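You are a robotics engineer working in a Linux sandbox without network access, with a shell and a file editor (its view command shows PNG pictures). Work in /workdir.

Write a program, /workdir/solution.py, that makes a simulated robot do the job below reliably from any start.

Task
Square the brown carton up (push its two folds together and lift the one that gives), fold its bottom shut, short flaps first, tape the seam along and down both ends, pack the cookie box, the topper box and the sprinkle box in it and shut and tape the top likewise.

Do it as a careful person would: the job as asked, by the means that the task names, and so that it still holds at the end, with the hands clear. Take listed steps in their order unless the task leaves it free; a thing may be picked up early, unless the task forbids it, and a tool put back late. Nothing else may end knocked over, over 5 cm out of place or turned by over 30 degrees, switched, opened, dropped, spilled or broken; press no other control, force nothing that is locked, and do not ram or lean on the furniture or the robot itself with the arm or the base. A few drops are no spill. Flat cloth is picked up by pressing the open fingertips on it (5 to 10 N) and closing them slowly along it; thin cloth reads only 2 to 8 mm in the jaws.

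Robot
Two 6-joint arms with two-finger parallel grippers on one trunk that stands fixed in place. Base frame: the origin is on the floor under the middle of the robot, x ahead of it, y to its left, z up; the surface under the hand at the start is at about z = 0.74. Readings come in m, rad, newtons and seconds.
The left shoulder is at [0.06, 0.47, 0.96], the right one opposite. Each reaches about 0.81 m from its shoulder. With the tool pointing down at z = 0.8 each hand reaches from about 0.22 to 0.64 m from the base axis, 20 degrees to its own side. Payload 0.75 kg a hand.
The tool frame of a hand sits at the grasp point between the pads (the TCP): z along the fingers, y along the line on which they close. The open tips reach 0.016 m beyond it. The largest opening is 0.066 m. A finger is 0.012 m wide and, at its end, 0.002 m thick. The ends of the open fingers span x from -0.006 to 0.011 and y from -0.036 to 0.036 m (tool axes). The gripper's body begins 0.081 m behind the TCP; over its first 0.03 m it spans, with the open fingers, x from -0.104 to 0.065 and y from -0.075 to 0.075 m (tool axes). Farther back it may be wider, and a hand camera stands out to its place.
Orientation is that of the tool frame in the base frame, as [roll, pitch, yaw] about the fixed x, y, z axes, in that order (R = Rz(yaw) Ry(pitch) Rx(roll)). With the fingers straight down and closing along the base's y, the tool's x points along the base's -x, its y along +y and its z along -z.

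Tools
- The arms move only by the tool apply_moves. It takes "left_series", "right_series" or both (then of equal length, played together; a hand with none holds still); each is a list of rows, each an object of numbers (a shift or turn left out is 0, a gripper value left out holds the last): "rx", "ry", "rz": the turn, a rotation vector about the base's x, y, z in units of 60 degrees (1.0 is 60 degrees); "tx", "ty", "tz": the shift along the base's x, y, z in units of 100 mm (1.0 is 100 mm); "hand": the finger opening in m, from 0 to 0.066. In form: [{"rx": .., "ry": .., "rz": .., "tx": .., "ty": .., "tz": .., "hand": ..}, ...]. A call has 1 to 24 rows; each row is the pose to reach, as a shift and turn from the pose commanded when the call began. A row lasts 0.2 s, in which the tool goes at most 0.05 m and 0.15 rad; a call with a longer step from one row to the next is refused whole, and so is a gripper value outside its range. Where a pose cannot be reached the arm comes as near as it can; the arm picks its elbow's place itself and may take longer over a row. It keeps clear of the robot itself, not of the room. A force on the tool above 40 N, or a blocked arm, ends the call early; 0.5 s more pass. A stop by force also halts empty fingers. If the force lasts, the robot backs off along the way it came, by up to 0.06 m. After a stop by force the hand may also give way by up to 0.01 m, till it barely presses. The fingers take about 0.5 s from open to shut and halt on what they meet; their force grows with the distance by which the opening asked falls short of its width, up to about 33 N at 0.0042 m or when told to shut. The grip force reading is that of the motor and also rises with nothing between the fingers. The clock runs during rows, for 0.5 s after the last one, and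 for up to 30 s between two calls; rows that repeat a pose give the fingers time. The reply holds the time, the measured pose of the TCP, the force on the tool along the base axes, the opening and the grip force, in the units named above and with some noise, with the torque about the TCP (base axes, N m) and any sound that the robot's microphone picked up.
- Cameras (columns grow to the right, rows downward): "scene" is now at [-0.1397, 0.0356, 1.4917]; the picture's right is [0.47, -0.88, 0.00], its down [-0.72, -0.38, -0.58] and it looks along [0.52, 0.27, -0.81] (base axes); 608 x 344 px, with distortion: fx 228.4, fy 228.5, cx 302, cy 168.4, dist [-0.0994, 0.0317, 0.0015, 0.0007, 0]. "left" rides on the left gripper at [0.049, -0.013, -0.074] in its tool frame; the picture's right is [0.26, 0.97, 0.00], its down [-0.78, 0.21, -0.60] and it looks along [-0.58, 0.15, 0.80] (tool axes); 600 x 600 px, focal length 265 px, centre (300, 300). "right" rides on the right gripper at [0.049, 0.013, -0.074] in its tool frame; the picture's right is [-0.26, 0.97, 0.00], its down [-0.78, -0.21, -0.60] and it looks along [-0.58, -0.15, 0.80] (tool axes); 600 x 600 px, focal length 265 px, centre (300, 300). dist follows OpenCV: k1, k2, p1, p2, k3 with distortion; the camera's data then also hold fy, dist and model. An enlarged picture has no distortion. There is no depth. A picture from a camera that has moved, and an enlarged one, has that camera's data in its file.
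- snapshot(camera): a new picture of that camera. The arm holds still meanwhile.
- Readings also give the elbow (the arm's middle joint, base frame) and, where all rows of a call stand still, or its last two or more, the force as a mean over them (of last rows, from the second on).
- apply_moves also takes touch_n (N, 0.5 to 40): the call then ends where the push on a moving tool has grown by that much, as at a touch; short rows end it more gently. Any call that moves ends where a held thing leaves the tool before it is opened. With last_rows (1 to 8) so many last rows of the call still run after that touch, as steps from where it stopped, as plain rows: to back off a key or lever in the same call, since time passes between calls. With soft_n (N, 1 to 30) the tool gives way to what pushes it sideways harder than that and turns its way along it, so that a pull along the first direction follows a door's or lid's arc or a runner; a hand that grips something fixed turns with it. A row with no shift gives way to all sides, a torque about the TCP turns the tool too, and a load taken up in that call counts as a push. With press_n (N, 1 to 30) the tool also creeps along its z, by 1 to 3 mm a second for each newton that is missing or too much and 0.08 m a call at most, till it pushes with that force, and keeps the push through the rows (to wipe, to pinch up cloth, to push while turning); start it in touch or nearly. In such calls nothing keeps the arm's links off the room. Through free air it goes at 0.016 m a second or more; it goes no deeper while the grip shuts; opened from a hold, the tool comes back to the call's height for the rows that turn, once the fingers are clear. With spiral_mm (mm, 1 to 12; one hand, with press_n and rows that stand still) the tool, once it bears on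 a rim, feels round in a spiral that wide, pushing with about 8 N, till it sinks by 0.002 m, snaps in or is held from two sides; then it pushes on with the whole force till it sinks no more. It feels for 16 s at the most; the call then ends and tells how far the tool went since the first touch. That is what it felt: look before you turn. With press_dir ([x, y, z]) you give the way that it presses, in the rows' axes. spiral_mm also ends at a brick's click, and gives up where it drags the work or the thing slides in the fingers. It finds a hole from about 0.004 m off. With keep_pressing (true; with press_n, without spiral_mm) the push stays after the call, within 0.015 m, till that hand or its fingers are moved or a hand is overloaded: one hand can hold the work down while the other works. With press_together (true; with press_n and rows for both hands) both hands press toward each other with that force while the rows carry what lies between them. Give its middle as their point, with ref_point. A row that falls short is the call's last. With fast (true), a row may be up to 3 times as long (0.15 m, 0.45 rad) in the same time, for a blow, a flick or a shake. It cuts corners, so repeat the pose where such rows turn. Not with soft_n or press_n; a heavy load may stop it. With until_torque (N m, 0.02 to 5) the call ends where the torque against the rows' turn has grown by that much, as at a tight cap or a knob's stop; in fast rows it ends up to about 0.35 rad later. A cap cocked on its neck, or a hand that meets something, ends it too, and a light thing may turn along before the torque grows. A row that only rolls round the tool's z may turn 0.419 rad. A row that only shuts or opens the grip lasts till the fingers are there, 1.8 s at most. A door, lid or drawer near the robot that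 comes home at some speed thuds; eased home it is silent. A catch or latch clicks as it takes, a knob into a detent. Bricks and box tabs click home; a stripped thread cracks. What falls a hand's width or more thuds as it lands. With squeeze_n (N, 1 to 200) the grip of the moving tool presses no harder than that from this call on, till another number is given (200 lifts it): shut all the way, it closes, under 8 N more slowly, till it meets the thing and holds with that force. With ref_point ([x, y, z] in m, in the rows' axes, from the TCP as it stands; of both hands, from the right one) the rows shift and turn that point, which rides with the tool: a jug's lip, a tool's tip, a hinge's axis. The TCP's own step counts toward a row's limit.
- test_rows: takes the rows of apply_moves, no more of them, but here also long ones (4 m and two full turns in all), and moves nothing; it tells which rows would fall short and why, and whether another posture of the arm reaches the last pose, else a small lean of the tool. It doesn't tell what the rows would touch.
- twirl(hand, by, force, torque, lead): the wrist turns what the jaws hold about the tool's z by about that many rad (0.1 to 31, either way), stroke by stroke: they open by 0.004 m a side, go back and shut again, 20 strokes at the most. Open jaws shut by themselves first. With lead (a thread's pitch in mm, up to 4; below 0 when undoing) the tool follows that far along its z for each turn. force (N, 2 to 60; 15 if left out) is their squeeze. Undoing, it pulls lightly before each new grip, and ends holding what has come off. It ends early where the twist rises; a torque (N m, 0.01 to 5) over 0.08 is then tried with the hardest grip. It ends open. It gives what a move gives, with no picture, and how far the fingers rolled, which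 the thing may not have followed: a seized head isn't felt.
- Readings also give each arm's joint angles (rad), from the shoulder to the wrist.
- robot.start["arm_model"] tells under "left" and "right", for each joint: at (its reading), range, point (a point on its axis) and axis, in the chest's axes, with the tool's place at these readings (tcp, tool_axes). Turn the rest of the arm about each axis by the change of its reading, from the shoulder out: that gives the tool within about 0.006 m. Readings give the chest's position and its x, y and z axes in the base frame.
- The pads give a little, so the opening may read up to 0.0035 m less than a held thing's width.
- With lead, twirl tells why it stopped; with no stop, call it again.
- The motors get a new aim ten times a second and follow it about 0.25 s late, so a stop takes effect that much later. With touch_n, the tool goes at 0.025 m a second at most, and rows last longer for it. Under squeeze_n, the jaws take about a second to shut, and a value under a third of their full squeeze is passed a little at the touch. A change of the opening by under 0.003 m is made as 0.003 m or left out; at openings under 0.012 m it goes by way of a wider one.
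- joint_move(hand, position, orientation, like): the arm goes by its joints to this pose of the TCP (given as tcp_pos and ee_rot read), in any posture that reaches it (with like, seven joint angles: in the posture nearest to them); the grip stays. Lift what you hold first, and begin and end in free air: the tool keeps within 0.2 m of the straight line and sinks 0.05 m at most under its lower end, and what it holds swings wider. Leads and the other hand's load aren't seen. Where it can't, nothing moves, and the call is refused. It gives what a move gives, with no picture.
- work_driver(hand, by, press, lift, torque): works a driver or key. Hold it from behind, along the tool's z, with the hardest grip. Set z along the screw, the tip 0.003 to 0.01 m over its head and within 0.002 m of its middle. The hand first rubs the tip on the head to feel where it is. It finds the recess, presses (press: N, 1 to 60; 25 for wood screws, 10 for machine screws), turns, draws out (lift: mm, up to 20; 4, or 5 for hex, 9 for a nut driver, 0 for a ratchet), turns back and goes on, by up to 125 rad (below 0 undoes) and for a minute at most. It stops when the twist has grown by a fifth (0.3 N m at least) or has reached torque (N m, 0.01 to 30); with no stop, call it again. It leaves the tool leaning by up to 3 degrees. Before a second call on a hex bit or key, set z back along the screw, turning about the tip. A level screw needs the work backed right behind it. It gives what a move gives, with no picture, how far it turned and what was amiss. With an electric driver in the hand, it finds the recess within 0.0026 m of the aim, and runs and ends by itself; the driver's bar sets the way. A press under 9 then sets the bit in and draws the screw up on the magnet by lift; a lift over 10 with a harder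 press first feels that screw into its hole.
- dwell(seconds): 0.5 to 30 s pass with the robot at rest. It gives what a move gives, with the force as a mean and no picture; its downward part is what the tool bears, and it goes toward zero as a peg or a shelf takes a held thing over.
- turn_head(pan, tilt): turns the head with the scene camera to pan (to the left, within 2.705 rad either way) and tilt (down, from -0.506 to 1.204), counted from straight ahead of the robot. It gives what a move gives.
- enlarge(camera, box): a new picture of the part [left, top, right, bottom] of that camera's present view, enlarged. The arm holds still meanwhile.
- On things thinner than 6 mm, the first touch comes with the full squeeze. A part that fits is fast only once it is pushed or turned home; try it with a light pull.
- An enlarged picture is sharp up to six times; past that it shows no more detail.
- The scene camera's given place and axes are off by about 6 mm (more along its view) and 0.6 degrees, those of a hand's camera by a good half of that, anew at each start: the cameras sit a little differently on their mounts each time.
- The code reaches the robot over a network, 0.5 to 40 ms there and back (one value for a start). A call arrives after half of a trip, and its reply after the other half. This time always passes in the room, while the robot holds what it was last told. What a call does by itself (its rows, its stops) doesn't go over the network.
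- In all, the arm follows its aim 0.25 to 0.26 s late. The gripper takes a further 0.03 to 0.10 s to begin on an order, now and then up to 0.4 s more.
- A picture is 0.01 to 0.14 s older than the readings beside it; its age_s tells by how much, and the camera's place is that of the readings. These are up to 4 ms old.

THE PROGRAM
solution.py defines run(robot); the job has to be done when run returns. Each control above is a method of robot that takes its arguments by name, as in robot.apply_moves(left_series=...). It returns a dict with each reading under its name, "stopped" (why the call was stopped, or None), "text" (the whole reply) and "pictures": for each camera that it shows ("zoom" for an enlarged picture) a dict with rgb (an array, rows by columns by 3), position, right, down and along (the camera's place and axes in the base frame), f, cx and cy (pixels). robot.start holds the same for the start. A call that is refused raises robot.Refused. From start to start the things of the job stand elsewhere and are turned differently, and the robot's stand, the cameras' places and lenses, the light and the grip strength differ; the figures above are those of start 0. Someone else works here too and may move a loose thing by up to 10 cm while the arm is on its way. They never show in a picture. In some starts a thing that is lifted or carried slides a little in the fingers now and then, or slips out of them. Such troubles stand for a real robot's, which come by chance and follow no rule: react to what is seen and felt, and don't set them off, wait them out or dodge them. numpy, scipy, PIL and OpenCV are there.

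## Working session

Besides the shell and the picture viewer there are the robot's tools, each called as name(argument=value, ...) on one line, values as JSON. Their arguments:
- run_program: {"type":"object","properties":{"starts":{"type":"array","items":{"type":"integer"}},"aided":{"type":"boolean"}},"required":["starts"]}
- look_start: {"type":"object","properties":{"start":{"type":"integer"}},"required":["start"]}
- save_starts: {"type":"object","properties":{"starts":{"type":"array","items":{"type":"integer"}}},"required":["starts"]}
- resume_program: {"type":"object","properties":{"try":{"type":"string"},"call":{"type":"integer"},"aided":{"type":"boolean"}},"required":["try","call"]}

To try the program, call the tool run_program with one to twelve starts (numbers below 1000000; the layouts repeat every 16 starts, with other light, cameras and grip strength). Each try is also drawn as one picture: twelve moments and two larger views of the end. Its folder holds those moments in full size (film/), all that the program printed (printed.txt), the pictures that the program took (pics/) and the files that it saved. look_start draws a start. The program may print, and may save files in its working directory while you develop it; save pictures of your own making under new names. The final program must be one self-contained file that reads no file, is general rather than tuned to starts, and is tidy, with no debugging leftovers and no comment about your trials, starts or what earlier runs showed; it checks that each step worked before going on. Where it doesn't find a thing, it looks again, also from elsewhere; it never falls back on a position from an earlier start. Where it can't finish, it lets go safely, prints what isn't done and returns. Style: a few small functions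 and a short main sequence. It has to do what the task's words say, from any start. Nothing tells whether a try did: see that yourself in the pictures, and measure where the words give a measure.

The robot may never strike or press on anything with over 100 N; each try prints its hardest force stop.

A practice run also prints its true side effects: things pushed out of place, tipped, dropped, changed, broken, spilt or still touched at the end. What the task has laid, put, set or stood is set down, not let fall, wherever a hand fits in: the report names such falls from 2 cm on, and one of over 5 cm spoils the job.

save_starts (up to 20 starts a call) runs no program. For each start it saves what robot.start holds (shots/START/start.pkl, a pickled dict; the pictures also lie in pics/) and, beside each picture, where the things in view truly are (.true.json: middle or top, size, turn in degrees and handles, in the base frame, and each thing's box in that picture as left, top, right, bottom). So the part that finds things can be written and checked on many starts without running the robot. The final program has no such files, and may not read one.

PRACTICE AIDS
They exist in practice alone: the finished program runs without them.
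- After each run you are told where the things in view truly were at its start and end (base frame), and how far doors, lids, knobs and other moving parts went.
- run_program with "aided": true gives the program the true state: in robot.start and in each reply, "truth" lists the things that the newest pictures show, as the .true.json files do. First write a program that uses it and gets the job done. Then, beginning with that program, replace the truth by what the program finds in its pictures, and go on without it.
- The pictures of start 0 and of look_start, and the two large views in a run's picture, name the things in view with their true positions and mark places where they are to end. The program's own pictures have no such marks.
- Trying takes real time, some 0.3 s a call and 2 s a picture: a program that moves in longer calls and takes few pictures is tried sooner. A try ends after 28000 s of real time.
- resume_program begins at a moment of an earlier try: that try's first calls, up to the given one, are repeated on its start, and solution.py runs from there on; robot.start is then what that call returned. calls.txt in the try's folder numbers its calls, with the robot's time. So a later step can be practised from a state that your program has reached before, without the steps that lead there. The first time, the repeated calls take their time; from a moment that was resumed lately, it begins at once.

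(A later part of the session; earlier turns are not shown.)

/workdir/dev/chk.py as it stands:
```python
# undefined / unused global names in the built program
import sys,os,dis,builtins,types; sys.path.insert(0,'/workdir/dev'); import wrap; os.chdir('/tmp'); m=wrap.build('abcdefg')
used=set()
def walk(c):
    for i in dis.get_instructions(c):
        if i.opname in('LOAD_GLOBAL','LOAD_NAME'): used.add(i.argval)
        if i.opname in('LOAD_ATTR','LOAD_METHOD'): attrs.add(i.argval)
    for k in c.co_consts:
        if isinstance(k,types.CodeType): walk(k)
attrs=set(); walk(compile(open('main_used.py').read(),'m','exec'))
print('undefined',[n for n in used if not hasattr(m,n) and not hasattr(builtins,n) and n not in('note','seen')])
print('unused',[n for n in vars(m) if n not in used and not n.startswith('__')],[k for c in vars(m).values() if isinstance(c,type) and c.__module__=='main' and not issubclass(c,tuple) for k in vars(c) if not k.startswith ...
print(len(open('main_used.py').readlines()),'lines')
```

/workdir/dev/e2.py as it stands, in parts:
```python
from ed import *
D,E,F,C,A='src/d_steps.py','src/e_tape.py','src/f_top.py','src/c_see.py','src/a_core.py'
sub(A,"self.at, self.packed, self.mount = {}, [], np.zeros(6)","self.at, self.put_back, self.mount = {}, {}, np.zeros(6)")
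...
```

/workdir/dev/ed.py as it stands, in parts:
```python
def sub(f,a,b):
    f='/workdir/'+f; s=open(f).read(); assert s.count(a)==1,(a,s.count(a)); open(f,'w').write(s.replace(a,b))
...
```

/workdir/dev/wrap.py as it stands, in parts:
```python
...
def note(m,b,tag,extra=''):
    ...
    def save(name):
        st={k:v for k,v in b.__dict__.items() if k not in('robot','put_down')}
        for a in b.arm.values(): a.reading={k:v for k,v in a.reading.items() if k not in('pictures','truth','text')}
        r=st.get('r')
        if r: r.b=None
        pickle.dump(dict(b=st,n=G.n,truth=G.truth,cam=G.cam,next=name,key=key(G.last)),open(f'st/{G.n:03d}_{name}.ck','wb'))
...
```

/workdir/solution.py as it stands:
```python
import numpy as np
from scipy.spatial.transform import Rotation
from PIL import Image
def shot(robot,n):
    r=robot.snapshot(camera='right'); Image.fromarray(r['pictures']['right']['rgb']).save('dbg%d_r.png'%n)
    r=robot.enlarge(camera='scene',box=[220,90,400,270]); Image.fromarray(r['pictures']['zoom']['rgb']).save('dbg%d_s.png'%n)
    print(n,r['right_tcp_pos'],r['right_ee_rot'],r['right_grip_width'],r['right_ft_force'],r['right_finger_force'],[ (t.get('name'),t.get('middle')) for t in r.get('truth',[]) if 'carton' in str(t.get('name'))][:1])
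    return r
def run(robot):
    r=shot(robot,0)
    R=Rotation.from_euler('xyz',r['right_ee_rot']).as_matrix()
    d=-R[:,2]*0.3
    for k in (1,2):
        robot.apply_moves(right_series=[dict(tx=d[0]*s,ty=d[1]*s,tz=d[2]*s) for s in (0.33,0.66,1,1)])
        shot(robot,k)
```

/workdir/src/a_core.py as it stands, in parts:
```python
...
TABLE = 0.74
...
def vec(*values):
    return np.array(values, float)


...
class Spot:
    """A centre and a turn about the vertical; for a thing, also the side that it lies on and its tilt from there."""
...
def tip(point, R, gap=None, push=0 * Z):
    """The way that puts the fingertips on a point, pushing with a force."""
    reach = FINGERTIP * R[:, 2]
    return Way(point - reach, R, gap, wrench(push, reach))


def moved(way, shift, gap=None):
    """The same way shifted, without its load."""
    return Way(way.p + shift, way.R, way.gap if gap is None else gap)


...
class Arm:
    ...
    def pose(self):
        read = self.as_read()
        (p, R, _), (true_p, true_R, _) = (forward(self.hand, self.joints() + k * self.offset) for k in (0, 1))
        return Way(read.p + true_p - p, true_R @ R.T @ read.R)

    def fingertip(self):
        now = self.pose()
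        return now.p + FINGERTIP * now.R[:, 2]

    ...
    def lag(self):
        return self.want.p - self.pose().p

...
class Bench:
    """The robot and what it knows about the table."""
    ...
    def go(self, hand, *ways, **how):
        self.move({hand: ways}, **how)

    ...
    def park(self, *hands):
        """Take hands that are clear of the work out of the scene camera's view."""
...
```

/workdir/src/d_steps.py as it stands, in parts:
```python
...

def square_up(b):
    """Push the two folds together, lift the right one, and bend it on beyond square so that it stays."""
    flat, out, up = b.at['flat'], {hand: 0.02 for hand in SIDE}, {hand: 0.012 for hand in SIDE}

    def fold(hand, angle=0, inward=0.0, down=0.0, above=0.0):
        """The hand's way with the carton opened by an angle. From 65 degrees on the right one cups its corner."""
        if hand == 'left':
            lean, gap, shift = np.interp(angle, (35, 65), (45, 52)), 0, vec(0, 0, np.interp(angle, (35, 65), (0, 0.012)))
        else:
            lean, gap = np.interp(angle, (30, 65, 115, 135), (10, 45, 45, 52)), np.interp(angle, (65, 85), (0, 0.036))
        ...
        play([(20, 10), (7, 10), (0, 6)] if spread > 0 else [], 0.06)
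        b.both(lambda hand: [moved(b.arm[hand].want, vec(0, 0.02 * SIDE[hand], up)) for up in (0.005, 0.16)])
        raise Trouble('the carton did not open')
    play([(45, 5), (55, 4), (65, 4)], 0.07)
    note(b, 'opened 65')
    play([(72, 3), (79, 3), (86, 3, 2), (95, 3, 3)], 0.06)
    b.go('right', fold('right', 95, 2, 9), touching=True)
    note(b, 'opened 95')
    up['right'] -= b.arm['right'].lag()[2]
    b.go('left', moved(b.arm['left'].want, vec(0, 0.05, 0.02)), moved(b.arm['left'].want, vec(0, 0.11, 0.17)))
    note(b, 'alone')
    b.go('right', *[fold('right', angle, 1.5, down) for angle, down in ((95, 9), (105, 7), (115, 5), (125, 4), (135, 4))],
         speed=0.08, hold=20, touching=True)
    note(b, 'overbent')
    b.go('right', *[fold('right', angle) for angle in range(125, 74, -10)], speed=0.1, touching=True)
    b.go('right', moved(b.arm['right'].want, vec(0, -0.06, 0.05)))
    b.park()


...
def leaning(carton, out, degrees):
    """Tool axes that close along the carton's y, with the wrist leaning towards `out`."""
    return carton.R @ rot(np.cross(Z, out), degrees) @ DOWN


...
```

resume_program(try="084_start2011", call=55, aided=true)

```text
start 2011: the program crashed; ended at 90 s after 2 calls; force stops 0; side effects: order carton back is still touched; order carton right bottom is still touched; picture: runs/085_start2011/film.png
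truly, at the start (base frame, m): brown carton middle [0.423, 0.14, 0.742], turned -90.0 degrees; cookie box middle [0.619, 0.215, 0.759], turned -132.0 degrees; brown carton inside top [0.381, 0.14, 0.818], turned -90.0 degrees; topper box middle [0.625, 0.426, 0.757], turned 88.0 degrees; sprinkle box middle [0.505, -0.179, 0.758], turned 169.0 degrees; brown carton back bottom flap middle [0.337, -0.01, 0.751], turned to 0.0 degrees (shut 90.0, open 0.0); brown carton back wall middle [0.423, -0.01, 0.751], turned to 178.0 degrees (shut 90.0, open 0.0); brown carton back top flap middle [0.509, -0.01, 0.751], turned to 0.0 degrees (shut 90.0, open 0.0); brown carton front bottom flap middle [0.337, 0.14, 0.742], turned to 0.0 degrees (shut 90.0, open 0.0); brown carton left bottom flap middle [0.341, 0.175, 0.748], turned to 0.0 degrees (shut 90.0, open 0.0); brown carton left wall middle [0.423, 0.175, 0.748], turned to 2.0 degrees (shut 90.0, open 0.0); brown carton front top flap middle [0.509, 0.14, 0.742], turned to 0.0 degrees (shut 90.0, open 0.0); red tape gun middle [0.452, -0.321, 0.769], turned 10.0 degrees; brown carton left top flap middle [0.505, 0.175, 0.748], turned to 0.0 degrees (shut 90.0, open 0.0)
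truly, at the end (base frame, m): brown carton middle [0.425, 0.118, 0.743], turned -76.0 degrees; cookie box middle [0.542, 0.337, 0.759], turned -90.0 degrees; topper box middle [0.625, 0.426, 0.757], turned 88.0 degrees; sprinkle box middle [0.551, -0.17, 0.758], turned 165.0 degrees; brown carton right bottom flap middle [0.375, -0.018, 0.822], turned to -0.3 degrees (shut 90.0, open 0.0); brown carton right wall middle [0.455, 0.003, 0.821], turned to 83.3 degrees (shut 90.0, open 0.0); brown carton back bottom flap middle [0.347, 0.083, 0.898], turned to -1.3 degrees (shut 90.0, open 0.0); brown carton back wall middle [0.43, 0.104, 0.896], turned to 96.7 degrees (shut 90.0, open 0.0); brown carton right top flap middle [0.535, 0.023, 0.82], turned to -0.0 degrees (shut 90.0, open 0.0); brown carton back top flap middle [0.514, 0.125, 0.895], turned to 0.0 degrees (shut 90.0, open 0.0); brown carton left wall middle [0.4, 0.22, 0.819], turned to 83.3 degrees (shut 90.0, open 0.0); brown carton left top flap middle [0.48, 0.239, 0.818], turned to 1.3 degrees (shut 90.0, open 0.0); brown carton front bottom flap middle [0.341, 0.097, 0.745], turned to 0.8 degrees (shut 90.0, open 0.0); brown carton left bottom flap middle [0.32, 0.199, 0.82], turned to 0.0 degrees (shut 90.0, open 0.0); brown carton front top flap middle [0.509, 0.14, 0.743], turned to 0.6 degrees (shut 90.0, open 0.0); red tape gun middle [0.452, -0.321, 0.769], turned 10.0 degrees
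truly, parts that move: brown carton back bottom flap turns from 90 (shut) to 0 (open) degrees: 0 at the start, -4.1 to 0 on the way, -1.3 at the end; brown carton back wall turns from 90 (shut) to 0 (open) degrees: 178 at the start, 46.3 to 178 on the way, 96.7 at the end; brown carton back top flap turns from 90 (shut) to 0 (open) degrees: 0 at the start, 0 to 0 on the way, 0 at the end; brown carton front bottom flap turns from 90 (shut) to 0 (open) degrees: 0 at the start, 0 to 0.8 on the way, 0.8 at the end; brown carton left bottom flap turns from 90 (shut) to 0 (open) degrees: 0 at the start, 0 to 0 on the way, 0 at the end; brown carton left wall turns from 90 (shut) to 0 (open) degrees: 2 at the start, 2 to 133.7 on the way, 83.3 at the end; brown carton front top flap turns from 90 (shut) to 0 (open) degrees: 0 at the start, 0 to 0.6 on the way, 0.6 at the end; brown carton left top flap turns from 90 (shut) to 0 (open) degrees: 0 at the start, 0 to 4.1 on the way, 1.3 at the end
Traceback (most recent call last):
  File "solution.py", line 10, in run
    r=shot(robot,0)
  File "solution.py", line 7, in shot
    print(n,r['right_tcp_pos'],r['right_ee_rot'],r['right_grip_width'],r['right_ft_force'],r['right_finger_force'],[ (t.get('name'),t.get('middle')) for t in r.get('truth',[]) if 'carton' in str(t.get('name'))][:1])
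            ~^^^^^^^^^^^^^^^^^
KeyError: 'right_tcp_pos'
```

```bash
cd /workdir; python - <<'E'
s=open('solution.py').read()
s=s.replace("    print(n,r[","    r=robot.dwell(seconds=0.5)\n    print(n,r[")
open('solution.py','w').write(s)
from PIL import Image
import glob
fs=sorted(glob.glob('runs/085_start2011/**/dbg0*.png',recursive=True));print(fs)
ims=[Image.open(f).convert('RGB').resize((700,700)) for f in fs]
o=Image.new('RGB',(1400,700))
for i,m in enumerate(ims):o.paste(m,(700*i,0))
o.save('v/a.png')
E
```

```text
['runs/085_start2011/dbg0_r.png', 'runs/085_start2011/dbg0_s.png']
```

View /workdir/v/a.png

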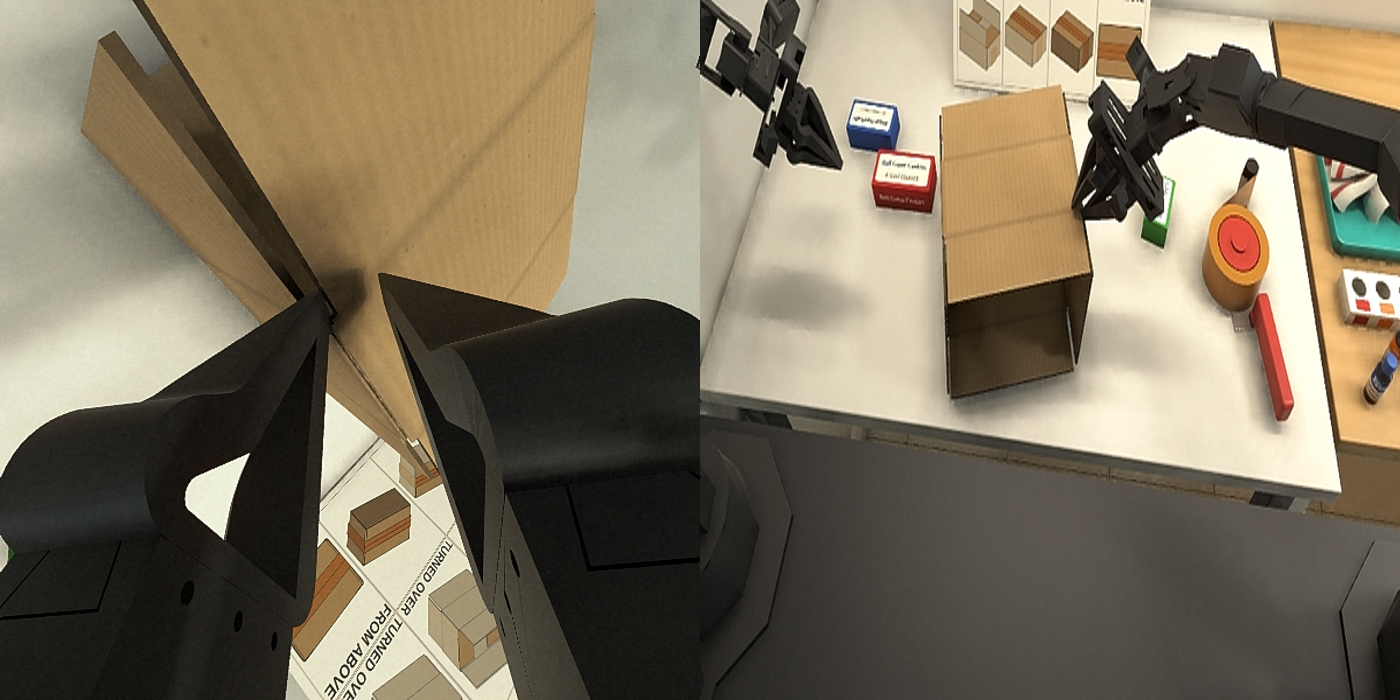

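resume_program(try="084_start2011", call=55, aided=true)

```text
start 2011: the program ran to its end; ended at 97 s after 11 calls; force stops 0; side effects: order carton back bottom is still touched; order carton right bottom is still touched; picture: runs/086_start2011/film.png
truly, at the start (base frame, m): brown carton middle [0.423, 0.14, 0.742], turned -90.0 degrees; cookie box middle [0.619, 0.215, 0.759], turned -132.0 degrees; brown carton inside top [0.381, 0.14, 0.818], turned -90.0 degrees; topper box middle [0.625, 0.426, 0.757], turned 88.0 degrees; sprinkle box middle [0.505, -0.179, 0.758], turned 169.0 degrees; brown carton back bottom flap middle [0.337, -0.01, 0.751], turned to 0.0 degrees (shut 90.0, open 0.0); brown carton back wall middle [0.423, -0.01, 0.751], turned to 178.0 degrees (shut 90.0, open 0.0); brown carton back top flap middle [0.509, -0.01, 0.751], turned to 0.0 degrees (shut 90.0, open 0.0); brown carton front bottom flap middle [0.337, 0.14, 0.742], turned to 0.0 degrees (shut 90.0, open 0.0); brown carton left bottom flap middle [0.341, 0.175, 0.748], turned to 0.0 degrees (shut 90.0, open 0.0); brown carton left wall middle [0.423, 0.175, 0.748], turned to 2.0 degrees (shut 90.0, open 0.0); brown carton front top flap middle [0.509, 0.14, 0.742], turned to 0.0 degrees (shut 90.0, open 0.0); red tape gun middle [0.452, -0.321, 0.769], turned 10.0 degrees; brown carton left top flap middle [0.505, 0.175, 0.748], turned to 0.0 degrees (shut 90.0, open 0.0)
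truly, at the end (base frame, m): brown carton middle [0.423, 0.056, 0.766], turned -73.0 degrees; cookie box middle [0.542, 0.337, 0.759], turned -90.0 degrees; brown carton inside top [0.379, 0.06, 0.841], turned -73.0 degrees; topper box middle [0.625, 0.426, 0.757], turned 88.0 degrees; sprinkle box middle [0.551, -0.17, 0.758], turned 165.0 degrees; brown carton right bottom flap middle [0.376, -0.069, 0.867], turned to -0.3 degrees (shut 90.0, open 0.0); brown carton right wall middle [0.455, -0.045, 0.866], turned to 79.8 degrees (shut 90.0, open 0.0); brown carton back bottom flap middle [0.341, 0.038, 0.922], turned to -1.3 degrees (shut 90.0, open 0.0); brown carton back wall middle [0.424, 0.062, 0.919], turned to 100.2 degrees (shut 90.0, open 0.0); brown carton right top flap middle [0.534, -0.022, 0.864], turned to -0.0 degrees (shut 90.0, open 0.0); brown carton back top flap middle [0.506, 0.087, 0.917], turned to 0.0 degrees (shut 90.0, open 0.0); brown carton front bottom flap middle [0.34, 0.031, 0.768], turned to 0.8 degrees (shut 90.0, open 0.0); brown carton left top flap middle [0.47, 0.187, 0.818], turned to 1.3 degrees (shut 90.0, open 0.0); brown carton left wall middle [0.391, 0.164, 0.819], turned to 79.8 degrees (shut 90.0, open 0.0); brown carton front top flap middle [0.505, 0.081, 0.764], turned to 0.6 degrees (shut 90.0, open 0.0); brown carton left bottom flap middle [0.312, 0.14, 0.821], turned to 0.0 degrees (shut 90.0, open 0.0)
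truly, parts that move: brown carton back bottom flap turns from 90 (shut) to 0 (open) degrees: 0 at the start, -1.3 to 0 on the way, -1.3 at the end; brown carton back wall turns from 90 (shut) to 0 (open) degrees: 178 at the start, 96.6 to 178 on the way, 100.2 at the end; brown carton back top flap turns from 90 (shut) to 0 (open) degrees: 0 at the start, 0 to 0 on the way, 0 at the end; brown carton front bottom flap turns from 90 (shut) to 0 (open) degrees: 0 at the start, 0 to 0.8 on the way, 0.8 at the end; brown carton left bottom flap turns from 90 (shut) to 0 (open) degrees: 0 at the start, 0 to 0 on the way, 0 at the end; brown carton left wall turns from 90 (shut) to 0 (open) degrees: 2 at the start, 2 to 83.4 on the way, 79.8 at the end; brown carton front top flap turns from 90 (shut) to 0 (open) degrees: 0 at the start, 0 to 0.6 on the way, 0.6 at the end; brown carton left top flap turns from 90 (shut) to 0 (open) degrees: 0 at the start, 0 to 1.3 on the way, 1.3 at the end
0 [0.408, -0.0142, 0.9133] [2.359, 0.049, 3.124] 0.0182 [4.1, 5.2, -2.8] 0.1 [('brown carton', None)]
1 [0.4077, -0.033, 0.9355] [2.357, 0.049, 3.126] 0.0182 [3.8, 3.8, -2.3] 0.5 [('brown carton', None)]
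2 [0.4066, -0.0547, 0.9584] [2.354, 0.052, 3.129] 0.0182 [4.6, 2.9, -2.1] 0.0 [('brown carton', None)]
```

```bash
cd /workdir; cat dev/sol_main.py; ls runs/084_start2011/st; grep -n "def fingertip" -A4 src/a_core.py; sed -n 1,60p src/a_core.py | grep -n "HALF\|TABLE\|FLAT"; grep -n "^HALF\|^FLAT\|^END\|^ON_" src/*.py; cat dev/ed.py
```

```text
import sys; sys.path.insert(0,'/workdir/dev')
import wrap,warnings,numpy as np
warnings.filterwarnings('ignore')
STOP='end'
# start: for the bottom and the top, (n-th long move with the gun in hand, share of it)
DROP={64:((2,.5),(3,.5)),65:((3,.7),(2,.8)),66:((2,.9),(-1,.3)),67:((-1,.5),(2,.5)),68:((5,.5),(-1,.7)),69:((-1,.2),(5,.5)),70:((2,.7),(3,.95)),71:((3,.3),(-1,.1))}
NAMES='survey open stand tuck shut tape gun flip upright splay cookie topper sprinkle shut2 slide tape2 gun2'.split()
def run(robot):
    m=wrap.build('abcdefg'); wrap.hook(m); S=dict(plan=None,n=0)
    play=m.Bench.play; back=m.return_gun
    def play2(b,steps,**o):
        line=steps.get('right',[])
        if S['plan'] and b.put_down and b.put_down[1:]==('right',) and len(line)>=8:
            S['n']+=1
            if S['n']==S['plan'][0] or S['plan'][0]<0 and S.get('back'):
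                k=max(1,int(len(line)*S['plan'][1])); S['plan']=None; s={h:l[:k] for h,l in steps.items()}; play(b,s,**o)
                w=b.arm['right'].want; print('DROPPED at',np.round(m.roller_at(w),3)); play(b,{'right':[w._replace(gap=.05)]*6+[w._replace(gap=0)]*3})
                b.put_down=None; b.arm['right'].want=m.moved(b.arm['right'].want,0*m.Z); raise m.Trouble('(test) dropped')
        return play(b,steps,**o)
    def back2(b,c): S['back']=True; back(b,c)
    m.Bench.play=play2; m.return_gun=back2
    def att(n,f,*a):
        def g(b):
            S.update(plan=DROP.get(wrap.startno(),(None,None))[n=='tape2'] if n[:4]=='tape' else None,n=0,back=False)
            if not m.attempt(b,f,*a): b.holding=False; m.attempt(b,m.let_go); raise m.Trouble('gave up')
        return g
    wrap.play(robot,m,[(n,att(n,*s[1:])) for n,s in zip(NAMES,m.JOB)]+[('end',None)],STOP)
000_survey.ck
021_open.ck
058_stand.ck
099_tuck.ck
182:    def fingertip(self):
183-        now = self.pose()
184-        return now.p + FINGERTIP * now.R[:, 2]
185-
186-    def gap(self):
14:TABLE = 0.74
src/b_things.py:6:HALF_LENGTH, HALF_WIDTH, FLAP = 0.1115, 0.0765, 0.076
src/b_things.py:7:END, LID = 0.1133, 0.05                         # outer face of an end wall, and of the shut flaps
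src/b_things.py:9:ON_BOTTOM, ON_FLAPS, ON_SIDE, ON_END = TABLE + vec(LID, 0.124, 0.0785, END)
src/b_things.py:10:FLAT_HALF = vec(0.124, 0.185)                   # flat: x towards the top flaps, the folds at either end of y
src/b_things.py:11:FLAT_TOP = 0.0115
src/b_things.py:18:ON_ITS_SIDE, UPSIDE_DOWN, ON_ITS_EDGE, ON_ITS_BACK = range(4)
src/c_see.py:140:FLAT_PARTS = [(block((*-FLAT_HALF, 0), (*FLAT_HALF, FLAT_TOP - 0.002)), BROWN)]
def sub(f,a,b):
    f='/workdir/'+f; s=open(f).read(); assert s.count(a)==1,(a,s.count(a)); open(f,'w').write(s.replace(a,b))
def cut(f,a,b,new):
    """replace from the start of a up to (not including) b"""
    f='/workdir/'+f; s=open(f).read(); assert s.count(a)==1,(a,s.count(a)); i=s.index(a); j=s.index(b,i+1) if b else len(s); open(f,'w').write(s[:i]+new+s[j:])
```

```bash
cd /workdir; grep -n "class Bench" -A22 src/a_core.py | cut -c1-170; grep -n "def play" -A40 dev/wrap.py | cut -c1-200 | head -70
```

```text
231:class Bench:
232-    """The robot and what it knows about the table."""
233-
234-    def __init__(self, robot):
235-        self.robot, self.heard, self.tries = robot, '', 0
236-        self.at, self.mount = {}, {camera: np.zeros(6) for camera in ('scene', *SIDE)}
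237-        self.splay = 0              # how far the long top flaps stand outwards
238-        self.pushes = 0             # how often the gun was pushed as one that stands
239-        self.holding = False        # whether the left hand holds the flaps shut
240-        self.put_down = None        # how to put down what a hand carries
241-        self.undone = []
242-        self.arm = {hand: Arm(hand, robot.start) for hand in SIDE}
243-
244-    def free_hands(self):
245-        return ['right'] if self.holding else list(SIDE)
246-
247-    def call(self, tool, **arguments):
248-        reply = getattr(self.robot, tool)(**arguments)
249-        if 'left_tcp_pos' in reply:
250-            self.heard += str(reply.get('heard') or '')
251-            for arm in self.arm.values():
252-                arm.reading = reply
253-        if reply['stopped']:
120:def play(robot,m,steps,stop=None):
121-    os.makedirs('st',exist_ok=True); os.makedirs('see',exist_ok=True); out=sys.stdout; sys.stdout=open('log.txt','w',buffering=1)
122-    b=m.Bench(robot); G.last=robot.start; first=0
123-    G.now={t['name'].replace('brown carton','c'):t for t in robot.start.get('truth',[])}; G.truth.update(G.now)
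124-    key=lambda r:(round(r['clock'],1),tuple(np.round(r['left_tcp_pos'],2)),tuple(np.round(r['right_tcp_pos'],2)))
125-    if robot.start['clock']>0:
126-        best=None
127-        for f in sorted(glob.glob(f'/workdir/runs/*_start{startno()}/st/*.ck')):
128-            if os.getcwd() in f: continue
129-            d=pickle.load(open(f,'rb'))
130-            e=abs(d['key'][0]-robot.start['clock'])+20*np.abs(np.subtract(d['key'][1:],key(robot.start)[1:])).sum()
131-            if best is None or e<=best[0]: best=e,f,d
132-        e,f,d=best; print('resumed',f[14:],'%.2f'%e)
133-        b.__dict__.update(d['b']); G.n=d['n']; G.truth={**d['truth'],**G.now}; G.cam=d['cam']
134-        for a in b.arm.values(): a.reading=robot.start
135-        first=[s[0] for s in steps].index(d['next']) if d['next'] in [s[0] for s in steps] else 0
136-    def save(name):
137-        st={k:v for k,v in b.__dict__.items() if k not in('robot','put_down')}
138-        for a in b.arm.values(): a.reading={k:v for k,v in a.reading.items() if k not in('pictures','truth','text')}
139-        r=st.get('r')
140-        if r: r.b=None
141-        pickle.dump(dict(b=st,n=G.n,truth=G.truth,cam=G.cam,next=name,key=key(G.last)),open(f'st/{G.n:03d}_{name}.ck','wb'))
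142-    for name,f in steps[first:]:
143-        save(name); G.tag=name
144-        if name==stop: print('stop before',name,'call',G.n); break
145-        print(f'== {name} call {G.n} t={G.last["clock"]:.0f} rt={time.time()-G.t0:.0f}')
146-        try: f(b)
147-        except Exception as e:
148-            print('FAILED',name,repr(e)[:200],[f'{x.name}:{x.lineno}' for x in traceback.extract_tb(e.__traceback__)][1:5]); note(m,b,'fail')
149-            try: G.tag='fail'; m.scene_view(b,m.vec(.4,.03,.82),.22)
150-            except Exception: pass
151-            break
152-    sys.stdout=out; L=open('log.txt').read().splitlines(); print('\n'.join([l[:110] for l in L if l.startswith(('FAIL','stop b','Trouble','Not done'))][-2:]),'rt',int(time.time()-G.t0))
153-    return b
```

```bash
cd /workdir; cat > /tmp/e.py <<'E'
from ed import sub
sub('src/d_steps.py','''def square_up(b):
''','''def pull_free(b, flat):
    """Hold the opened carton down by its upper wall, and draw out the right fingertip that its corner has nipped."""
    right, R = b.arm['right'].pose(), leaning(flat, Y, 40)
    top = vec(*(b.arm['right'].fingertip() + 0.1 * Y)[:2], TABLE + 2 * HALF_WIDTH)
    b.go('left', tip(top + vec(0, 0.1, 0.1), R, 0), tip(top + 0.025 * Z, R, 0))
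    b.go('left', tip(top, R, 0, -8 * Z), speed=0.06, touching=True)
    note(b, 'held down')
    b.go('right', moved(right, -0.07 * right.R[:, 2]), speed=0.06, touching=True)
    note(b, 'pulled')
    b.go('left', tip(top + vec(0, 0.03, 0.08), R, 0))


def square_up(b):
''')
sub('src/d_steps.py','''    up['right'] -= b.arm['right'].lag()[2]
''','''    nipped = b.arm['right'].lag()[2] < -0.01
    up['right'] -= b.arm['right'].lag()[2]
''')
sub('src/d_steps.py','''    b.go('right', moved(b.arm['right'].want, vec(0, -0.06, 0.05)))
    b.park()
''','''    if nipped:
        pull_free(b, flat)
    else:
        b.go('right', moved(b.arm['right'].want, vec(0, -0.06, 0.05)))
    b.park()
''')
E
rm -rf src_081_bak; cp -r src src_081_bak; cd dev; PYTHONPATH=. python /tmp/e.py; python build.py /workdir/cand.py; cd ..; grep -n "def pose" -A6 src/a_core.py; grep -n "^Way\|class Way" -A6 src/a_core.py
python - <<'E'
s=open('/workdir/cand.py').read()
s+='''

def run(robot):
    from PIL import Image
    b = Bench(robot)
    call = b.call
    def spy(tool, **a):
        r = call(tool, **a)
        if tool == 'apply_moves':
            print(list(a), r['left_tcp_pos'], r['left_ft_force'], r['right_tcp_pos'], r['right_ft_force'], r['stopped'])
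            z = robot.enlarge(camera='scene', box=[220, 90, 400, 270]); spy.n += 1
            Image.fromarray(z['pictures']['zoom']['rgb']).save('dbg%d.png' % spy.n)
        return r
    spy.n = 0
    b.call = spy
    pull_free(b, Spot(vec(0.41, 0.063, TABLE), 0))
    b.park()
'''
open('/workdir/solution.py','w').write(s)
E
```

```text
1888 lines
177:    def pose(self):
178-        read = self.as_read()
179-        (p, R, _), (true_p, true_R, _) = (forward(self.hand, self.joints() + k * self.offset) for k in (0, 1))
180-        return Way(read.p + true_p - p, true_R @ R.T @ read.R)
181-
182-    def fingertip(self):
183-        now = self.pose()
88:Way = namedtuple('Way', 'p R gap load', defaults=(None, np.zeros(6)))
89-
90-
91-def forward(hand, q):
92-    """Tool position, tool axes and Jacobian at the joint angles q."""
93-    spin, upper = -SIDE[hand] * Z, UPPER_ARM * vec(np.sin(CRANK), 0, np.cos(CRANK))
94-    links = ((spin, 0 * Z), (Y, upper), (Y, FOREARM * Z), (spin, 0 * Z), (Y, 0 * Z), (spin, WRIST * Z))
```

resume_program(try="084_start2011", call=55, aided=true)

```text
start 2011: the program ran to its end; ended at 99 s after 10 calls; force stops 0; side effects: none; picture: runs/087_start2011/film.png
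truly, at the start (base frame, m): brown carton middle [0.423, 0.14, 0.742], turned -90.0 degrees; cookie box middle [0.619, 0.215, 0.759], turned -132.0 degrees; brown carton inside top [0.381, 0.14, 0.818], turned -90.0 degrees; topper box middle [0.625, 0.426, 0.757], turned 88.0 degrees; sprinkle box middle [0.505, -0.179, 0.758], turned 169.0 degrees; brown carton back bottom flap middle [0.337, -0.01, 0.751], turned to 0.0 degrees (shut 90.0, open 0.0); brown carton back wall middle [0.423, -0.01, 0.751], turned to 178.0 degrees (shut 90.0, open 0.0); brown carton back top flap middle [0.509, -0.01, 0.751], turned to 0.0 degrees (shut 90.0, open 0.0); brown carton front bottom flap middle [0.337, 0.14, 0.742], turned to 0.0 degrees (shut 90.0, open 0.0); brown carton left bottom flap middle [0.341, 0.175, 0.748], turned to 0.0 degrees (shut 90.0, open 0.0); brown carton left wall middle [0.423, 0.175, 0.748], turned to 2.0 degrees (shut 90.0, open 0.0); brown carton front top flap middle [0.509, 0.14, 0.742], turned to 0.0 degrees (shut 90.0, open 0.0); red tape gun middle [0.452, -0.321, 0.769], turned 10.0 degrees; brown carton left top flap middle [0.505, 0.175, 0.748], turned to 0.0 degrees (shut 90.0, open 0.0)
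truly, at the end (base frame, m): brown carton middle [0.424, 0.12, 0.742], turned -76.0 degrees; cookie box middle [0.542, 0.337, 0.759], turned -90.0 degrees; topper box middle [0.625, 0.426, 0.757], turned 88.0 degrees; sprinkle box middle [0.551, -0.17, 0.758], turned 165.0 degrees; brown carton left bottom flap middle [0.319, 0.199, 0.818], turned to 0.0 degrees (shut 90.0, open 0.0); brown carton left wall middle [0.4, 0.219, 0.818], turned to 82.6 degrees (shut 90.0, open 0.0); small dropper bottle middle [0.358, -0.529, 0.773], turned -115.0 degrees; brown carton left top flap middle [0.48, 0.238, 0.818], turned to 1.3 degrees (shut 90.0, open 0.0); small dropper bottle middle [0.398, -0.571, 0.773], turned -90.0 degrees; red tape gun middle [0.452, -0.321, 0.769], turned 10.0 degrees; brown carton back bottom flap middle [0.345, 0.081, 0.895], turned to -1.2 degrees (shut 90.0, open 0.0); brown carton back wall middle [0.429, 0.101, 0.894], turned to 97.4 degrees (shut 90.0, open 0.0); small dropper bottle middle [0.358, -0.613, 0.773], turned -65.0 degrees; brown carton back top flap middle [0.512, 0.122, 0.894], turned to 0.0 degrees (shut 90.0, open 0.0); small dropper bottle middle [0.398, -0.655, 0.773], turned -115.0 degrees; small dropper bottle middle [0.358, -0.697, 0.773], turned -90.0 degrees
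truly, parts that move: brown carton back bottom flap turns from 90 (shut) to 0 (open) degrees: 0 at the start, -1.3 to 0 on the way, -1.2 at the end; brown carton back wall turns from 90 (shut) to 0 (open) degrees: 178 at the start, 96.6 to 178 on the way, 97.4 at the end; brown carton back top flap turns from 90 (shut) to 0 (open) degrees: 0 at the start, 0 to 0 on the way, 0 at the end; brown carton front bottom flap turns from 90 (shut) to 0 (open) degrees: 0 at the start, 0 to 0.8 on the way, 0.8 at the end; brown carton left bottom flap turns from 90 (shut) to 0 (open) degrees: 0 at the start, 0 to 0 on the way, 0 at the end; brown carton left wall turns from 90 (shut) to 0 (open) degrees: 2 at the start, 2 to 83.4 on the way, 82.6 at the end; brown carton front top flap turns from 90 (shut) to 0 (open) degrees: 0 at the start, 0 to 0 on the way, 0 at the end; brown carton left top flap turns from 90 (shut) to 0 (open) degrees: 0 at the start, 0 to 1.3 on the way, 1.3 at the end
['left_series'] [0.4142, 0.1063, 0.943] [-3.6, 3.3, 0.2] [0.408, -0.0143, 0.9134] [4.3, 4.8, -1.4] None
['left_series'] [0.4072, 0.1074, 0.9113] [0.9, -0.3, 14.0] [0.4088, -0.0179, 0.9108] [3.7, 1.5, -5.6] None
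['right_series'] [0.4055, 0.1059, 0.9101] [0.3, -1.2, 12.7] [0.4078, -0.0635, 0.984] [4.6, 3.7, -1.6] None
['left_series'] [0.411, 0.1372, 0.9904] [-0.8, -0.9, -2.3] [0.4076, -0.0638, 0.9839] [3.4, 3.4, -1.5] None
['left_series', 'right_series'] [0.297, 0.4019, 1.0389] [2.8, -1.1, 0.1] [0.3022, -0.4008, 1.059] [3.0, 0.6, 0.4] None
```

```bash
cd /workdir; sed "s/^STOP='end'/STOP='tuck'/" dev/sol_main.py > solution.py; python dev/chk.py | tail -5; diff cand.py final_081.py
```

```text
undefined []
unused ['JOINT_RANGE', 'run'] []
1941 lines
991,1000d990
< def pull_free(b, flat):
<     """Hold the opened carton down by its upper wall, and draw out the right fingertip that its corner has nipped."""
<     right, R = b.arm['right'].pose(), leaning(flat, Y, 40)
<     top = vec(*(b.arm['right'].fingertip() + 0.1 * Y)[:2], TABLE + 2 * HALF_WIDTH)
<     b.go('left', tip(top + vec(0, 0.1, 0.1), R, 0), tip(top + 0.025 * Z, R, 0))
<     b.go('left', tip(top, R, 0, -8 * Z), speed=0.06, touching=True)
<     b.go('right', moved(right, -0.07 * right.R[:, 2]), speed=0.06, touching=True)
<     b.go('left', tip(top + vec(0, 0.03, 0.08), R, 0))
< 
< 
1044d1033
<     nipped = b.arm['right'].lag()[2] < -0.01
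1050,1053c1039
<     if nipped:
<         pull_free(b, flat)
<     else:
<         b.go('right', moved(b.arm['right'].want, vec(0, -0.06, 0.05)))
---
>     b.go('right', moved(b.arm['right'].want, vec(0, -0.06, 0.05)))
```

resume_program(try="084_start2011", call=21, aided=true)

```text
start 2011: the program ran to its end; ended at 111 s after 48 calls; force stops 0; side effects: none; picture: runs/088_start2011/film.png
truly, at the start (base frame, m): brown carton middle [0.423, 0.14, 0.742], turned -90.0 degrees; cookie box middle [0.619, 0.215, 0.759], turned -132.0 degrees; brown carton inside top [0.381, 0.14, 0.818], turned -90.0 degrees; topper box middle [0.625, 0.426, 0.757], turned 88.0 degrees; sprinkle box middle [0.505, -0.179, 0.758], turned 169.0 degrees; brown carton back bottom flap middle [0.337, -0.01, 0.751], turned to 0.0 degrees (shut 90.0, open 0.0); brown carton back wall middle [0.423, -0.01, 0.751], turned to 178.0 degrees (shut 90.0, open 0.0); brown carton back top flap middle [0.509, -0.01, 0.751], turned to 0.0 degrees (shut 90.0, open 0.0); brown carton front bottom flap middle [0.337, 0.14, 0.742], turned to 0.0 degrees (shut 90.0, open 0.0); brown carton left bottom flap middle [0.341, 0.175, 0.748], turned to 0.0 degrees (shut 90.0, open 0.0); brown carton left wall middle [0.423, 0.175, 0.748], turned to 2.0 degrees (shut 90.0, open 0.0); brown carton front top flap middle [0.509, 0.14, 0.742], turned to 0.0 degrees (shut 90.0, open 0.0); red tape gun middle [0.452, -0.321, 0.769], turned 10.0 degrees; brown carton left top flap middle [0.505, 0.175, 0.748], turned to 0.0 degrees (shut 90.0, open 0.0)
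truly, at the end (base frame, m): brown carton middle [0.272, 0.0, 0.864], turned -89.0 degrees; cookie box middle [0.549, 0.336, 0.759], turned -76.0 degrees; brown carton inside top [0.349, 0.002, 0.906], turned -89.0 degrees; topper box middle [0.625, 0.426, 0.757], turned 88.0 degrees; sprinkle box middle [0.551, -0.169, 0.758], turned 165.0 degrees; small dropper bottle middle [0.358, -0.529, 0.773], turned -115.0 degrees; brown carton right bottom flap middle [0.351, -0.112, 0.946], turned to -0.7 degrees (shut 90.0, open 0.0); brown carton left bottom flap middle [0.347, 0.113, 0.946], turned to -0.4 degrees (shut 90.0, open 0.0); red tape gun middle [0.452, -0.321, 0.769], turned 10.0 degrees; small dropper bottle middle [0.398, -0.571, 0.773], turned -90.0 degrees; brown carton right wall middle [0.351, -0.111, 0.864], turned to 88.8 degrees (shut 90.0, open 0.0); brown carton left wall middle [0.347, 0.112, 0.864], turned to 88.8 degrees (shut 90.0, open 0.0); small dropper bottle middle [0.358, -0.613, 0.773], turned -65.0 degrees; small dropper bottle middle [0.398, -0.655, 0.773], turned -115.0 degrees; brown carton right top flap middle [0.351, -0.111, 0.782], turned to -0.0 degrees (shut 90.0, open 0.0); brown carton left top flap middle [0.347, 0.112, 0.782], turned to 0.0 degrees (shut 90.0, open 0.0)
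truly, parts that move: brown carton back bottom flap turns from 90 (shut) to 0 (open) degrees: 0 at the start, -0.6 to 0 on the way, -0.6 at the end; brown carton back wall turns from 90 (shut) to 0 (open) degrees: 178 at the start, 45 to 178 on the way, 91.2 at the end; brown carton back top flap turns from 90 (shut) to 0 (open) degrees: 0 at the start, 0 to 0 on the way, -0 at the end; brown carton front bottom flap turns from 90 (shut) to 0 (open) degrees: 0 at the start, 0 to 1.1 on the way, 0 at the end; brown carton left bottom flap turns from 90 (shut) to 0 (open) degrees: 0 at the start, -1.6 to 0 on the way, -0.4 at the end; brown carton left wall turns from 90 (shut) to 0 (open) degrees: 2 at the start, 2 to 135 on the way, 88.8 at the end; brown carton front top flap turns from 90 (shut) to 0 (open) degrees: 0 at the start, 0 to 3 on the way, 1.6 at the end; brown carton left top flap turns from 90 (shut) to 0 (open) degrees: 0 at the start, 0 to 0 on the way, 0 at the end
stop before tuck call 69 rt 122
```

```bash
cd /workdir; grep -a "opened 95\|held down\|pulled\|tube" runs/088_start2011/log.txt | cut -c1-150; cp cand.py final_089.py; cp cand.py solution.py; python -c "import ast;ast.parse(open('solution.py').read())"; grep -n "open(\|truth\|note(\|seen(" solution.py | head
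```

```text
[52 79s] opened 95: Bw69 ft1 lw111 c=[428 154 822] y22 t90 l[0 -8 3]w0 r[-12 9 6]w36 
 see[59] carton tube [434 175] -72 skew1 fl-0,0 q0.99 err[-2 -1]-0.2
[59 94s] tube: Bw91 lw89 c=[437 176 819] y-2 t90 
 see[60] carton tube [434 177] -72 skew2 fl-0,0 q0.99 err[-3 1]-0.4
[60 94s] tube: Bw91 lw89 c=[437 176 819] y-2 t90 
```

run_program(starts=[6000,6001,6002,6003,6004,6005,6006,6007,6008,6009,6010,6011])

```text
start 6000: the program ran to its end; ended at 689 s after 372 calls; force stops 0; side effects: none; picture: runs/089_start6000/film.png
truly, at the start (base frame, m): brown carton middle [0.351, 0.137, 0.742], turned -71.0 degrees; cookie box middle [0.591, 0.167, 0.759], turned 154.0 degrees; brown carton inside top [0.312, 0.124, 0.818], turned -71.0 degrees; topper box middle [0.59, 0.387, 0.757], turned -179.0 degrees; sprinkle box middle [0.588, -0.134, 0.758], turned 13.0 degrees; brown carton back bottom flap middle [0.319, -0.033, 0.751], turned to 0.0 degrees (shut 90.0, open 0.0); brown carton back wall middle [0.4, -0.005, 0.751], turned to 178.0 degrees (shut 90.0, open 0.0); brown carton left top flap middle [0.418, 0.197, 0.748], turned to 0.0 degrees (shut 90.0, open 0.0); brown carton left wall middle [0.34, 0.17, 0.748], turned to 2.0 degrees (shut 90.0, open 0.0); brown carton front bottom flap middle [0.27, 0.109, 0.742], turned to 0.0 degrees (shut 90.0, open 0.0); brown carton left bottom flap middle [0.262, 0.144, 0.748], turned to 0.0 degrees (shut 90.0, open 0.0); brown carton front top flap middle [0.433, 0.165, 0.742], turned to 0.0 degrees (shut 90.0, open 0.0); brown carton back top flap middle [0.482, 0.024, 0.751], turned to 0.0 degrees (shut 90.0, open 0.0); red tape gun middle [0.468, -0.303, 0.769], turned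 20.0 degrees
truly, at the end (base frame, m): brown carton middle [0.453, -0.104, 0.79], turned 133.0 degrees; cookie box middle [0.474, -0.015, 0.766], turned 43.0 degrees; topper box middle [0.523, -0.068, 0.763], turned 42.0 degrees; small dropper bottle middle [0.308, -0.529, 0.773], turned -115.0 degrees; small dropper bottle middle [0.348, -0.571, 0.773], turned -90.0 degrees; red tape gun middle [0.469, -0.307, 0.769], turned 18.0 degrees; small dropper bottle middle [0.308, -0.613, 0.773], turned -65.0 degrees; small dropper bottle middle [0.348, -0.655, 0.773], turned -115.0 degrees; colour holder middle [0.418, -0.655, 0.753], turned -90.0 degrees; small dropper bottle middle [0.308, -0.697, 0.773], turned -90.0 degrees; brown carton front top flap middle [0.481, -0.078, 0.838], turned to 90.2 degrees (shut 90.0, open 0.0); small dropper bottle middle [0.348, -0.739, 0.773], turned -65.0 degrees; brown carton left top flap middle [0.561, -0.106, 0.834], turned to 90.3 degrees (shut 90.0, open 0.0)
truly, parts that move: brown carton back bottom flap turns from 90 (shut) to 0 (open) degrees: 0 at the start, -1.5 to 90.5 on the way, 90 at the end; brown carton back wall turns from 90 (shut) to 0 (open) degrees: 178 at the start, 45 to 178 on the way, 88.6 at the end; brown carton left top flap turns from 90 (shut) to 0 (open) degrees: 0 at the start, 0 to 150.2 on the way, 90.3 at the end; brown carton left wall turns from 90 (shut) to 0 (open) degrees: 2 at the start, 2 to 135 on the way, 91.4 at the end; brown carton front bottom flap turns from 90 (shut) to 0 (open) degrees: 0 at the start, -1.4 to 90.5 on the way, 90 at the end; brown carton left bottom flap turns from 90 (shut) to 0 (open) degrees: 0 at the start, -2.7 to 154.8 on the way, 89.7 at the end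; brown carton front top flap turns from 90 (shut) to 0 (open) degrees: 0 at the start, -94.8 to 90.4 on the way, 90.2 at the end; brown carton back top flap turns from 90 (shut) to 0 (open) degrees: 0 at the start, -80.3 to 90.3 on the way, 90.3 at the end
The carton is packed and taped.

start 6001: the program ran to its end; ended at 678 s after 369 calls; force stops 0; side effects: none; picture: runs/089_start6001/film.png
truly, at the start (base frame, m): brown carton middle [0.411, 0.215, 0.742], turned -117.0 degrees; cookie box middle [0.343, 0.423, 0.759], turned 58.0 degrees; brown carton inside top [0.374, 0.234, 0.818], turned -117.0 degrees; topper box middle [0.607, 0.373, 0.757], turned -74.0 degrees; sprinkle box middle [0.494, -0.097, 0.758], turned 51.0 degrees; brown carton back wall middle [0.343, 0.082, 0.751], turned to 178.0 degrees (shut 90.0, open 0.0); brown carton back bottom flap middle [0.266, 0.121, 0.751], turned to 0.0 degrees (shut 90.0, open 0.0); brown carton back top flap middle [0.42, 0.042, 0.751], turned to 0.0 degrees (shut 90.0, open 0.0); brown carton left bottom flap middle [0.354, 0.284, 0.748], turned to 0.0 degrees (shut 90.0, open 0.0); brown carton front bottom flap middle [0.334, 0.254, 0.742], turned to 0.0 degrees (shut 90.0, open 0.0); brown carton left wall middle [0.427, 0.246, 0.748], turned to 2.0 degrees (shut 90.0, open 0.0); brown carton front top flap middle [0.488, 0.176, 0.742], turned to 0.0 degrees (shut 90.0, open 0.0); brown carton left top flap middle [0.5, 0.209, 0.748], turned to 0.0 degrees (shut 90.0, open 0.0); red tape gun middle [0.466, -0.264, 0.769], turned 9.0 degrees
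truly, at the end (base frame, m): brown carton middle [0.449, -0.093, 0.79], turned 133.0 degrees; cookie box middle [0.475, -0.002, 0.766], turned -140.0 degrees; topper box middle [0.524, -0.053, 0.763], turned -139.0 degrees; small dropper bottle middle [0.308, -0.479, 0.773], turned -115.0 degrees; small dropper bottle middle [0.348, -0.521, 0.773], turned -90.0 degrees; small dropper bottle middle [0.308, -0.563, 0.773], turned -65.0 degrees; small dropper bottle middle [0.348, -0.605, 0.773], turned -115.0 degrees; red tape gun middle [0.469, -0.275, 0.769], turned 9.0 degrees; small dropper bottle middle [0.308, -0.647, 0.773], turned -90.0 degrees; colour holder middle [0.418, -0.605, 0.753], turned -90.0 degrees; small dropper bottle middle [0.348, -0.689, 0.773], turned -65.0 degrees; small dropper bottle middle [0.308, -0.731, 0.773], turned -115.0 degrees; brown carton front top flap middle [0.477, -0.068, 0.838], turned to 90.2 degrees (shut 90.0, open 0.0); brown carton left top flap middle [0.557, -0.096, 0.834], turned to 90.7 degrees (shut 90.0, open 0.0)
truly, parts that move: brown carton back wall turns from 90 (shut) to 0 (open) degrees: 178 at the start, 45 to 178 on the way, 89.1 at the end; brown carton back bottom flap turns from 90 (shut) to 0 (open) degrees: 0 at the start, 0 to 90.5 on the way, 90 at the end; brown carton back top flap turns from 90 (shut) to 0 (open) degrees: 0 at the start, -80.6 to 90.3 on the way, 90.3 at the end; brown carton left bottom flap turns from 90 (shut) to 0 (open) degrees: 0 at the start, -1 to 155.5 on the way, 89.7 at the end; brown carton front bottom flap turns from 90 (shut) to 0 (open) degrees: 0 at the start, -0.6 to 90.5 on the way, 90 at the end; brown carton left wall turns from 90 (shut) to 0 (open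) degrees: 2 at the start, 2 to 135 on the way, 90.9 at the end; brown carton front top flap turns from 90 (shut) to 0 (open) degrees: 0 at the start, -93.3 to 90.5 on the way, 90.2 at the end; brown carton left top flap turns from 90 (shut) to 0 (open) degrees: 0 at the start, 0 to 150.7 on the way, 90.7 at the end
The carton is packed and taped.

start 6002: the program ran to its end; ended at 701 s after 376 calls; force stops 0; side effects: none; picture: runs/089_start6002/film.png
truly, at the start (base frame, m): brown carton middle [0.452, 0.147, 0.742], turned -96.0 degrees; cookie box middle [0.42, 0.376, 0.759], turned -104.0 degrees; brown carton inside top [0.41, 0.152, 0.818], turned -96.0 degrees; topper box middle [0.707, 0.406, 0.757], turned 91.0 degrees; sprinkle box middle [0.695, -0.283, 0.758], turned 101.0 degrees; brown carton back bottom flap middle [0.35, 0.007, 0.751], turned to 0.0 degrees (shut 90.0, open 0.0); brown carton back wall middle [0.436, -0.002, 0.751], turned to 178.0 degrees (shut 90.0, open 0.0); brown carton back top flap middle [0.521, -0.011, 0.751], turned to 0.0 degrees (shut 90.0, open 0.0); brown carton front bottom flap middle [0.366, 0.156, 0.742], turned to 0.0 degrees (shut 90.0, open 0.0); brown carton left bottom flap middle [0.374, 0.191, 0.748], turned to 0.0 degrees (shut 90.0, open 0.0); brown carton left wall middle [0.456, 0.182, 0.748], turned to 2.0 degrees (shut 90.0, open 0.0); brown carton left top flap middle [0.538, 0.173, 0.748], turned to 0.0 degrees (shut 90.0, open 0.0); brown carton front top flap middle [0.538, 0.138, 0.742], turned to 0.0 degrees (shut 90.0, open 0.0); red tape gun middle [0.448, -0.285, 0.769], turned 10.0 degrees; carton leaflet middle [0.771, 0.083, 0.873], turned -100.0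 degrees
truly, at the end (base frame, m): brown carton middle [0.454, -0.106, 0.79], turned 132.0 degrees; cookie box middle [0.482, -0.014, 0.766], turned -138.0 degrees; topper box middle [0.528, -0.067, 0.763], turned 41.0 degrees; sprinkle box middle [0.492, -0.019, 0.803], turned 42.0 degrees; small dropper bottle middle [0.358, -0.529, 0.773], turned -115.0 degrees; small dropper bottle middle [0.398, -0.571, 0.773], turned -90.0 degrees; red tape gun middle [0.451, -0.294, 0.769], turned 9.0 degrees; small dropper bottle middle [0.358, -0.613, 0.773], turned -65.0 degrees; small dropper bottle middle [0.398, -0.655, 0.773], turned -115.0 degrees; small dropper bottle middle [0.358, -0.697, 0.773], turned -90.0 degrees; colour holder middle [0.468, -0.655, 0.753], turned -90.0 degrees; brown carton front top flap middle [0.483, -0.081, 0.838], turned to 90.2 degrees (shut 90.0, open 0.0); small dropper bottle middle [0.398, -0.739, 0.773], turned -65.0 degrees; brown carton left top flap middle [0.562, -0.11, 0.833], turned to 91.3 degrees (shut 90.0, open 0.0)
truly, parts that move: brown carton back bottom flap turns from 90 (shut) to 0 (open) degrees: 0 at the start, 0 to 90.5 on the way, 90 at the end; brown carton back wall turns from 90 (shut) to 0 (open) degrees: 178 at the start, 45 to 178 on the way, 89.2 at the end; brown carton back top flap turns from 90 (shut) to 0 (open) degrees: 0 at the start, -81.2 to 90.3 on the way, 90.3 at the end; brown carton front bottom flap turns from 90 (shut) to 0 (open) degrees: 0 at the start, -1.1 to 90.5 on the way, 90 at the end; brown carton left bottom flap turns from 90 (shut) to 0 (open) degrees: 0 at the start, -1.3 to 155.1 on the way, 89.7 at the end; brown carton left wall turns from 90 (shut) to 0 (open)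 degrees: 2 at the start, 2 to 135 on the way, 90.8 at the end; brown carton left top flap turns from 90 (shut) to 0 (open) degrees: 0 at the start, 0 to 151.7 on the way, 91.3 at the end; brown carton front top flap turns from 90 (shut) to 0 (open) degrees: 0 at the start, -91.9 to 90.4 on the way, 90.2 at the end
The carton is packed and taped.

start 6003: the program ran to its end; ended at 711 s after 375 calls; force stops 0; side effects: none; picture: runs/089_start6003/film.png
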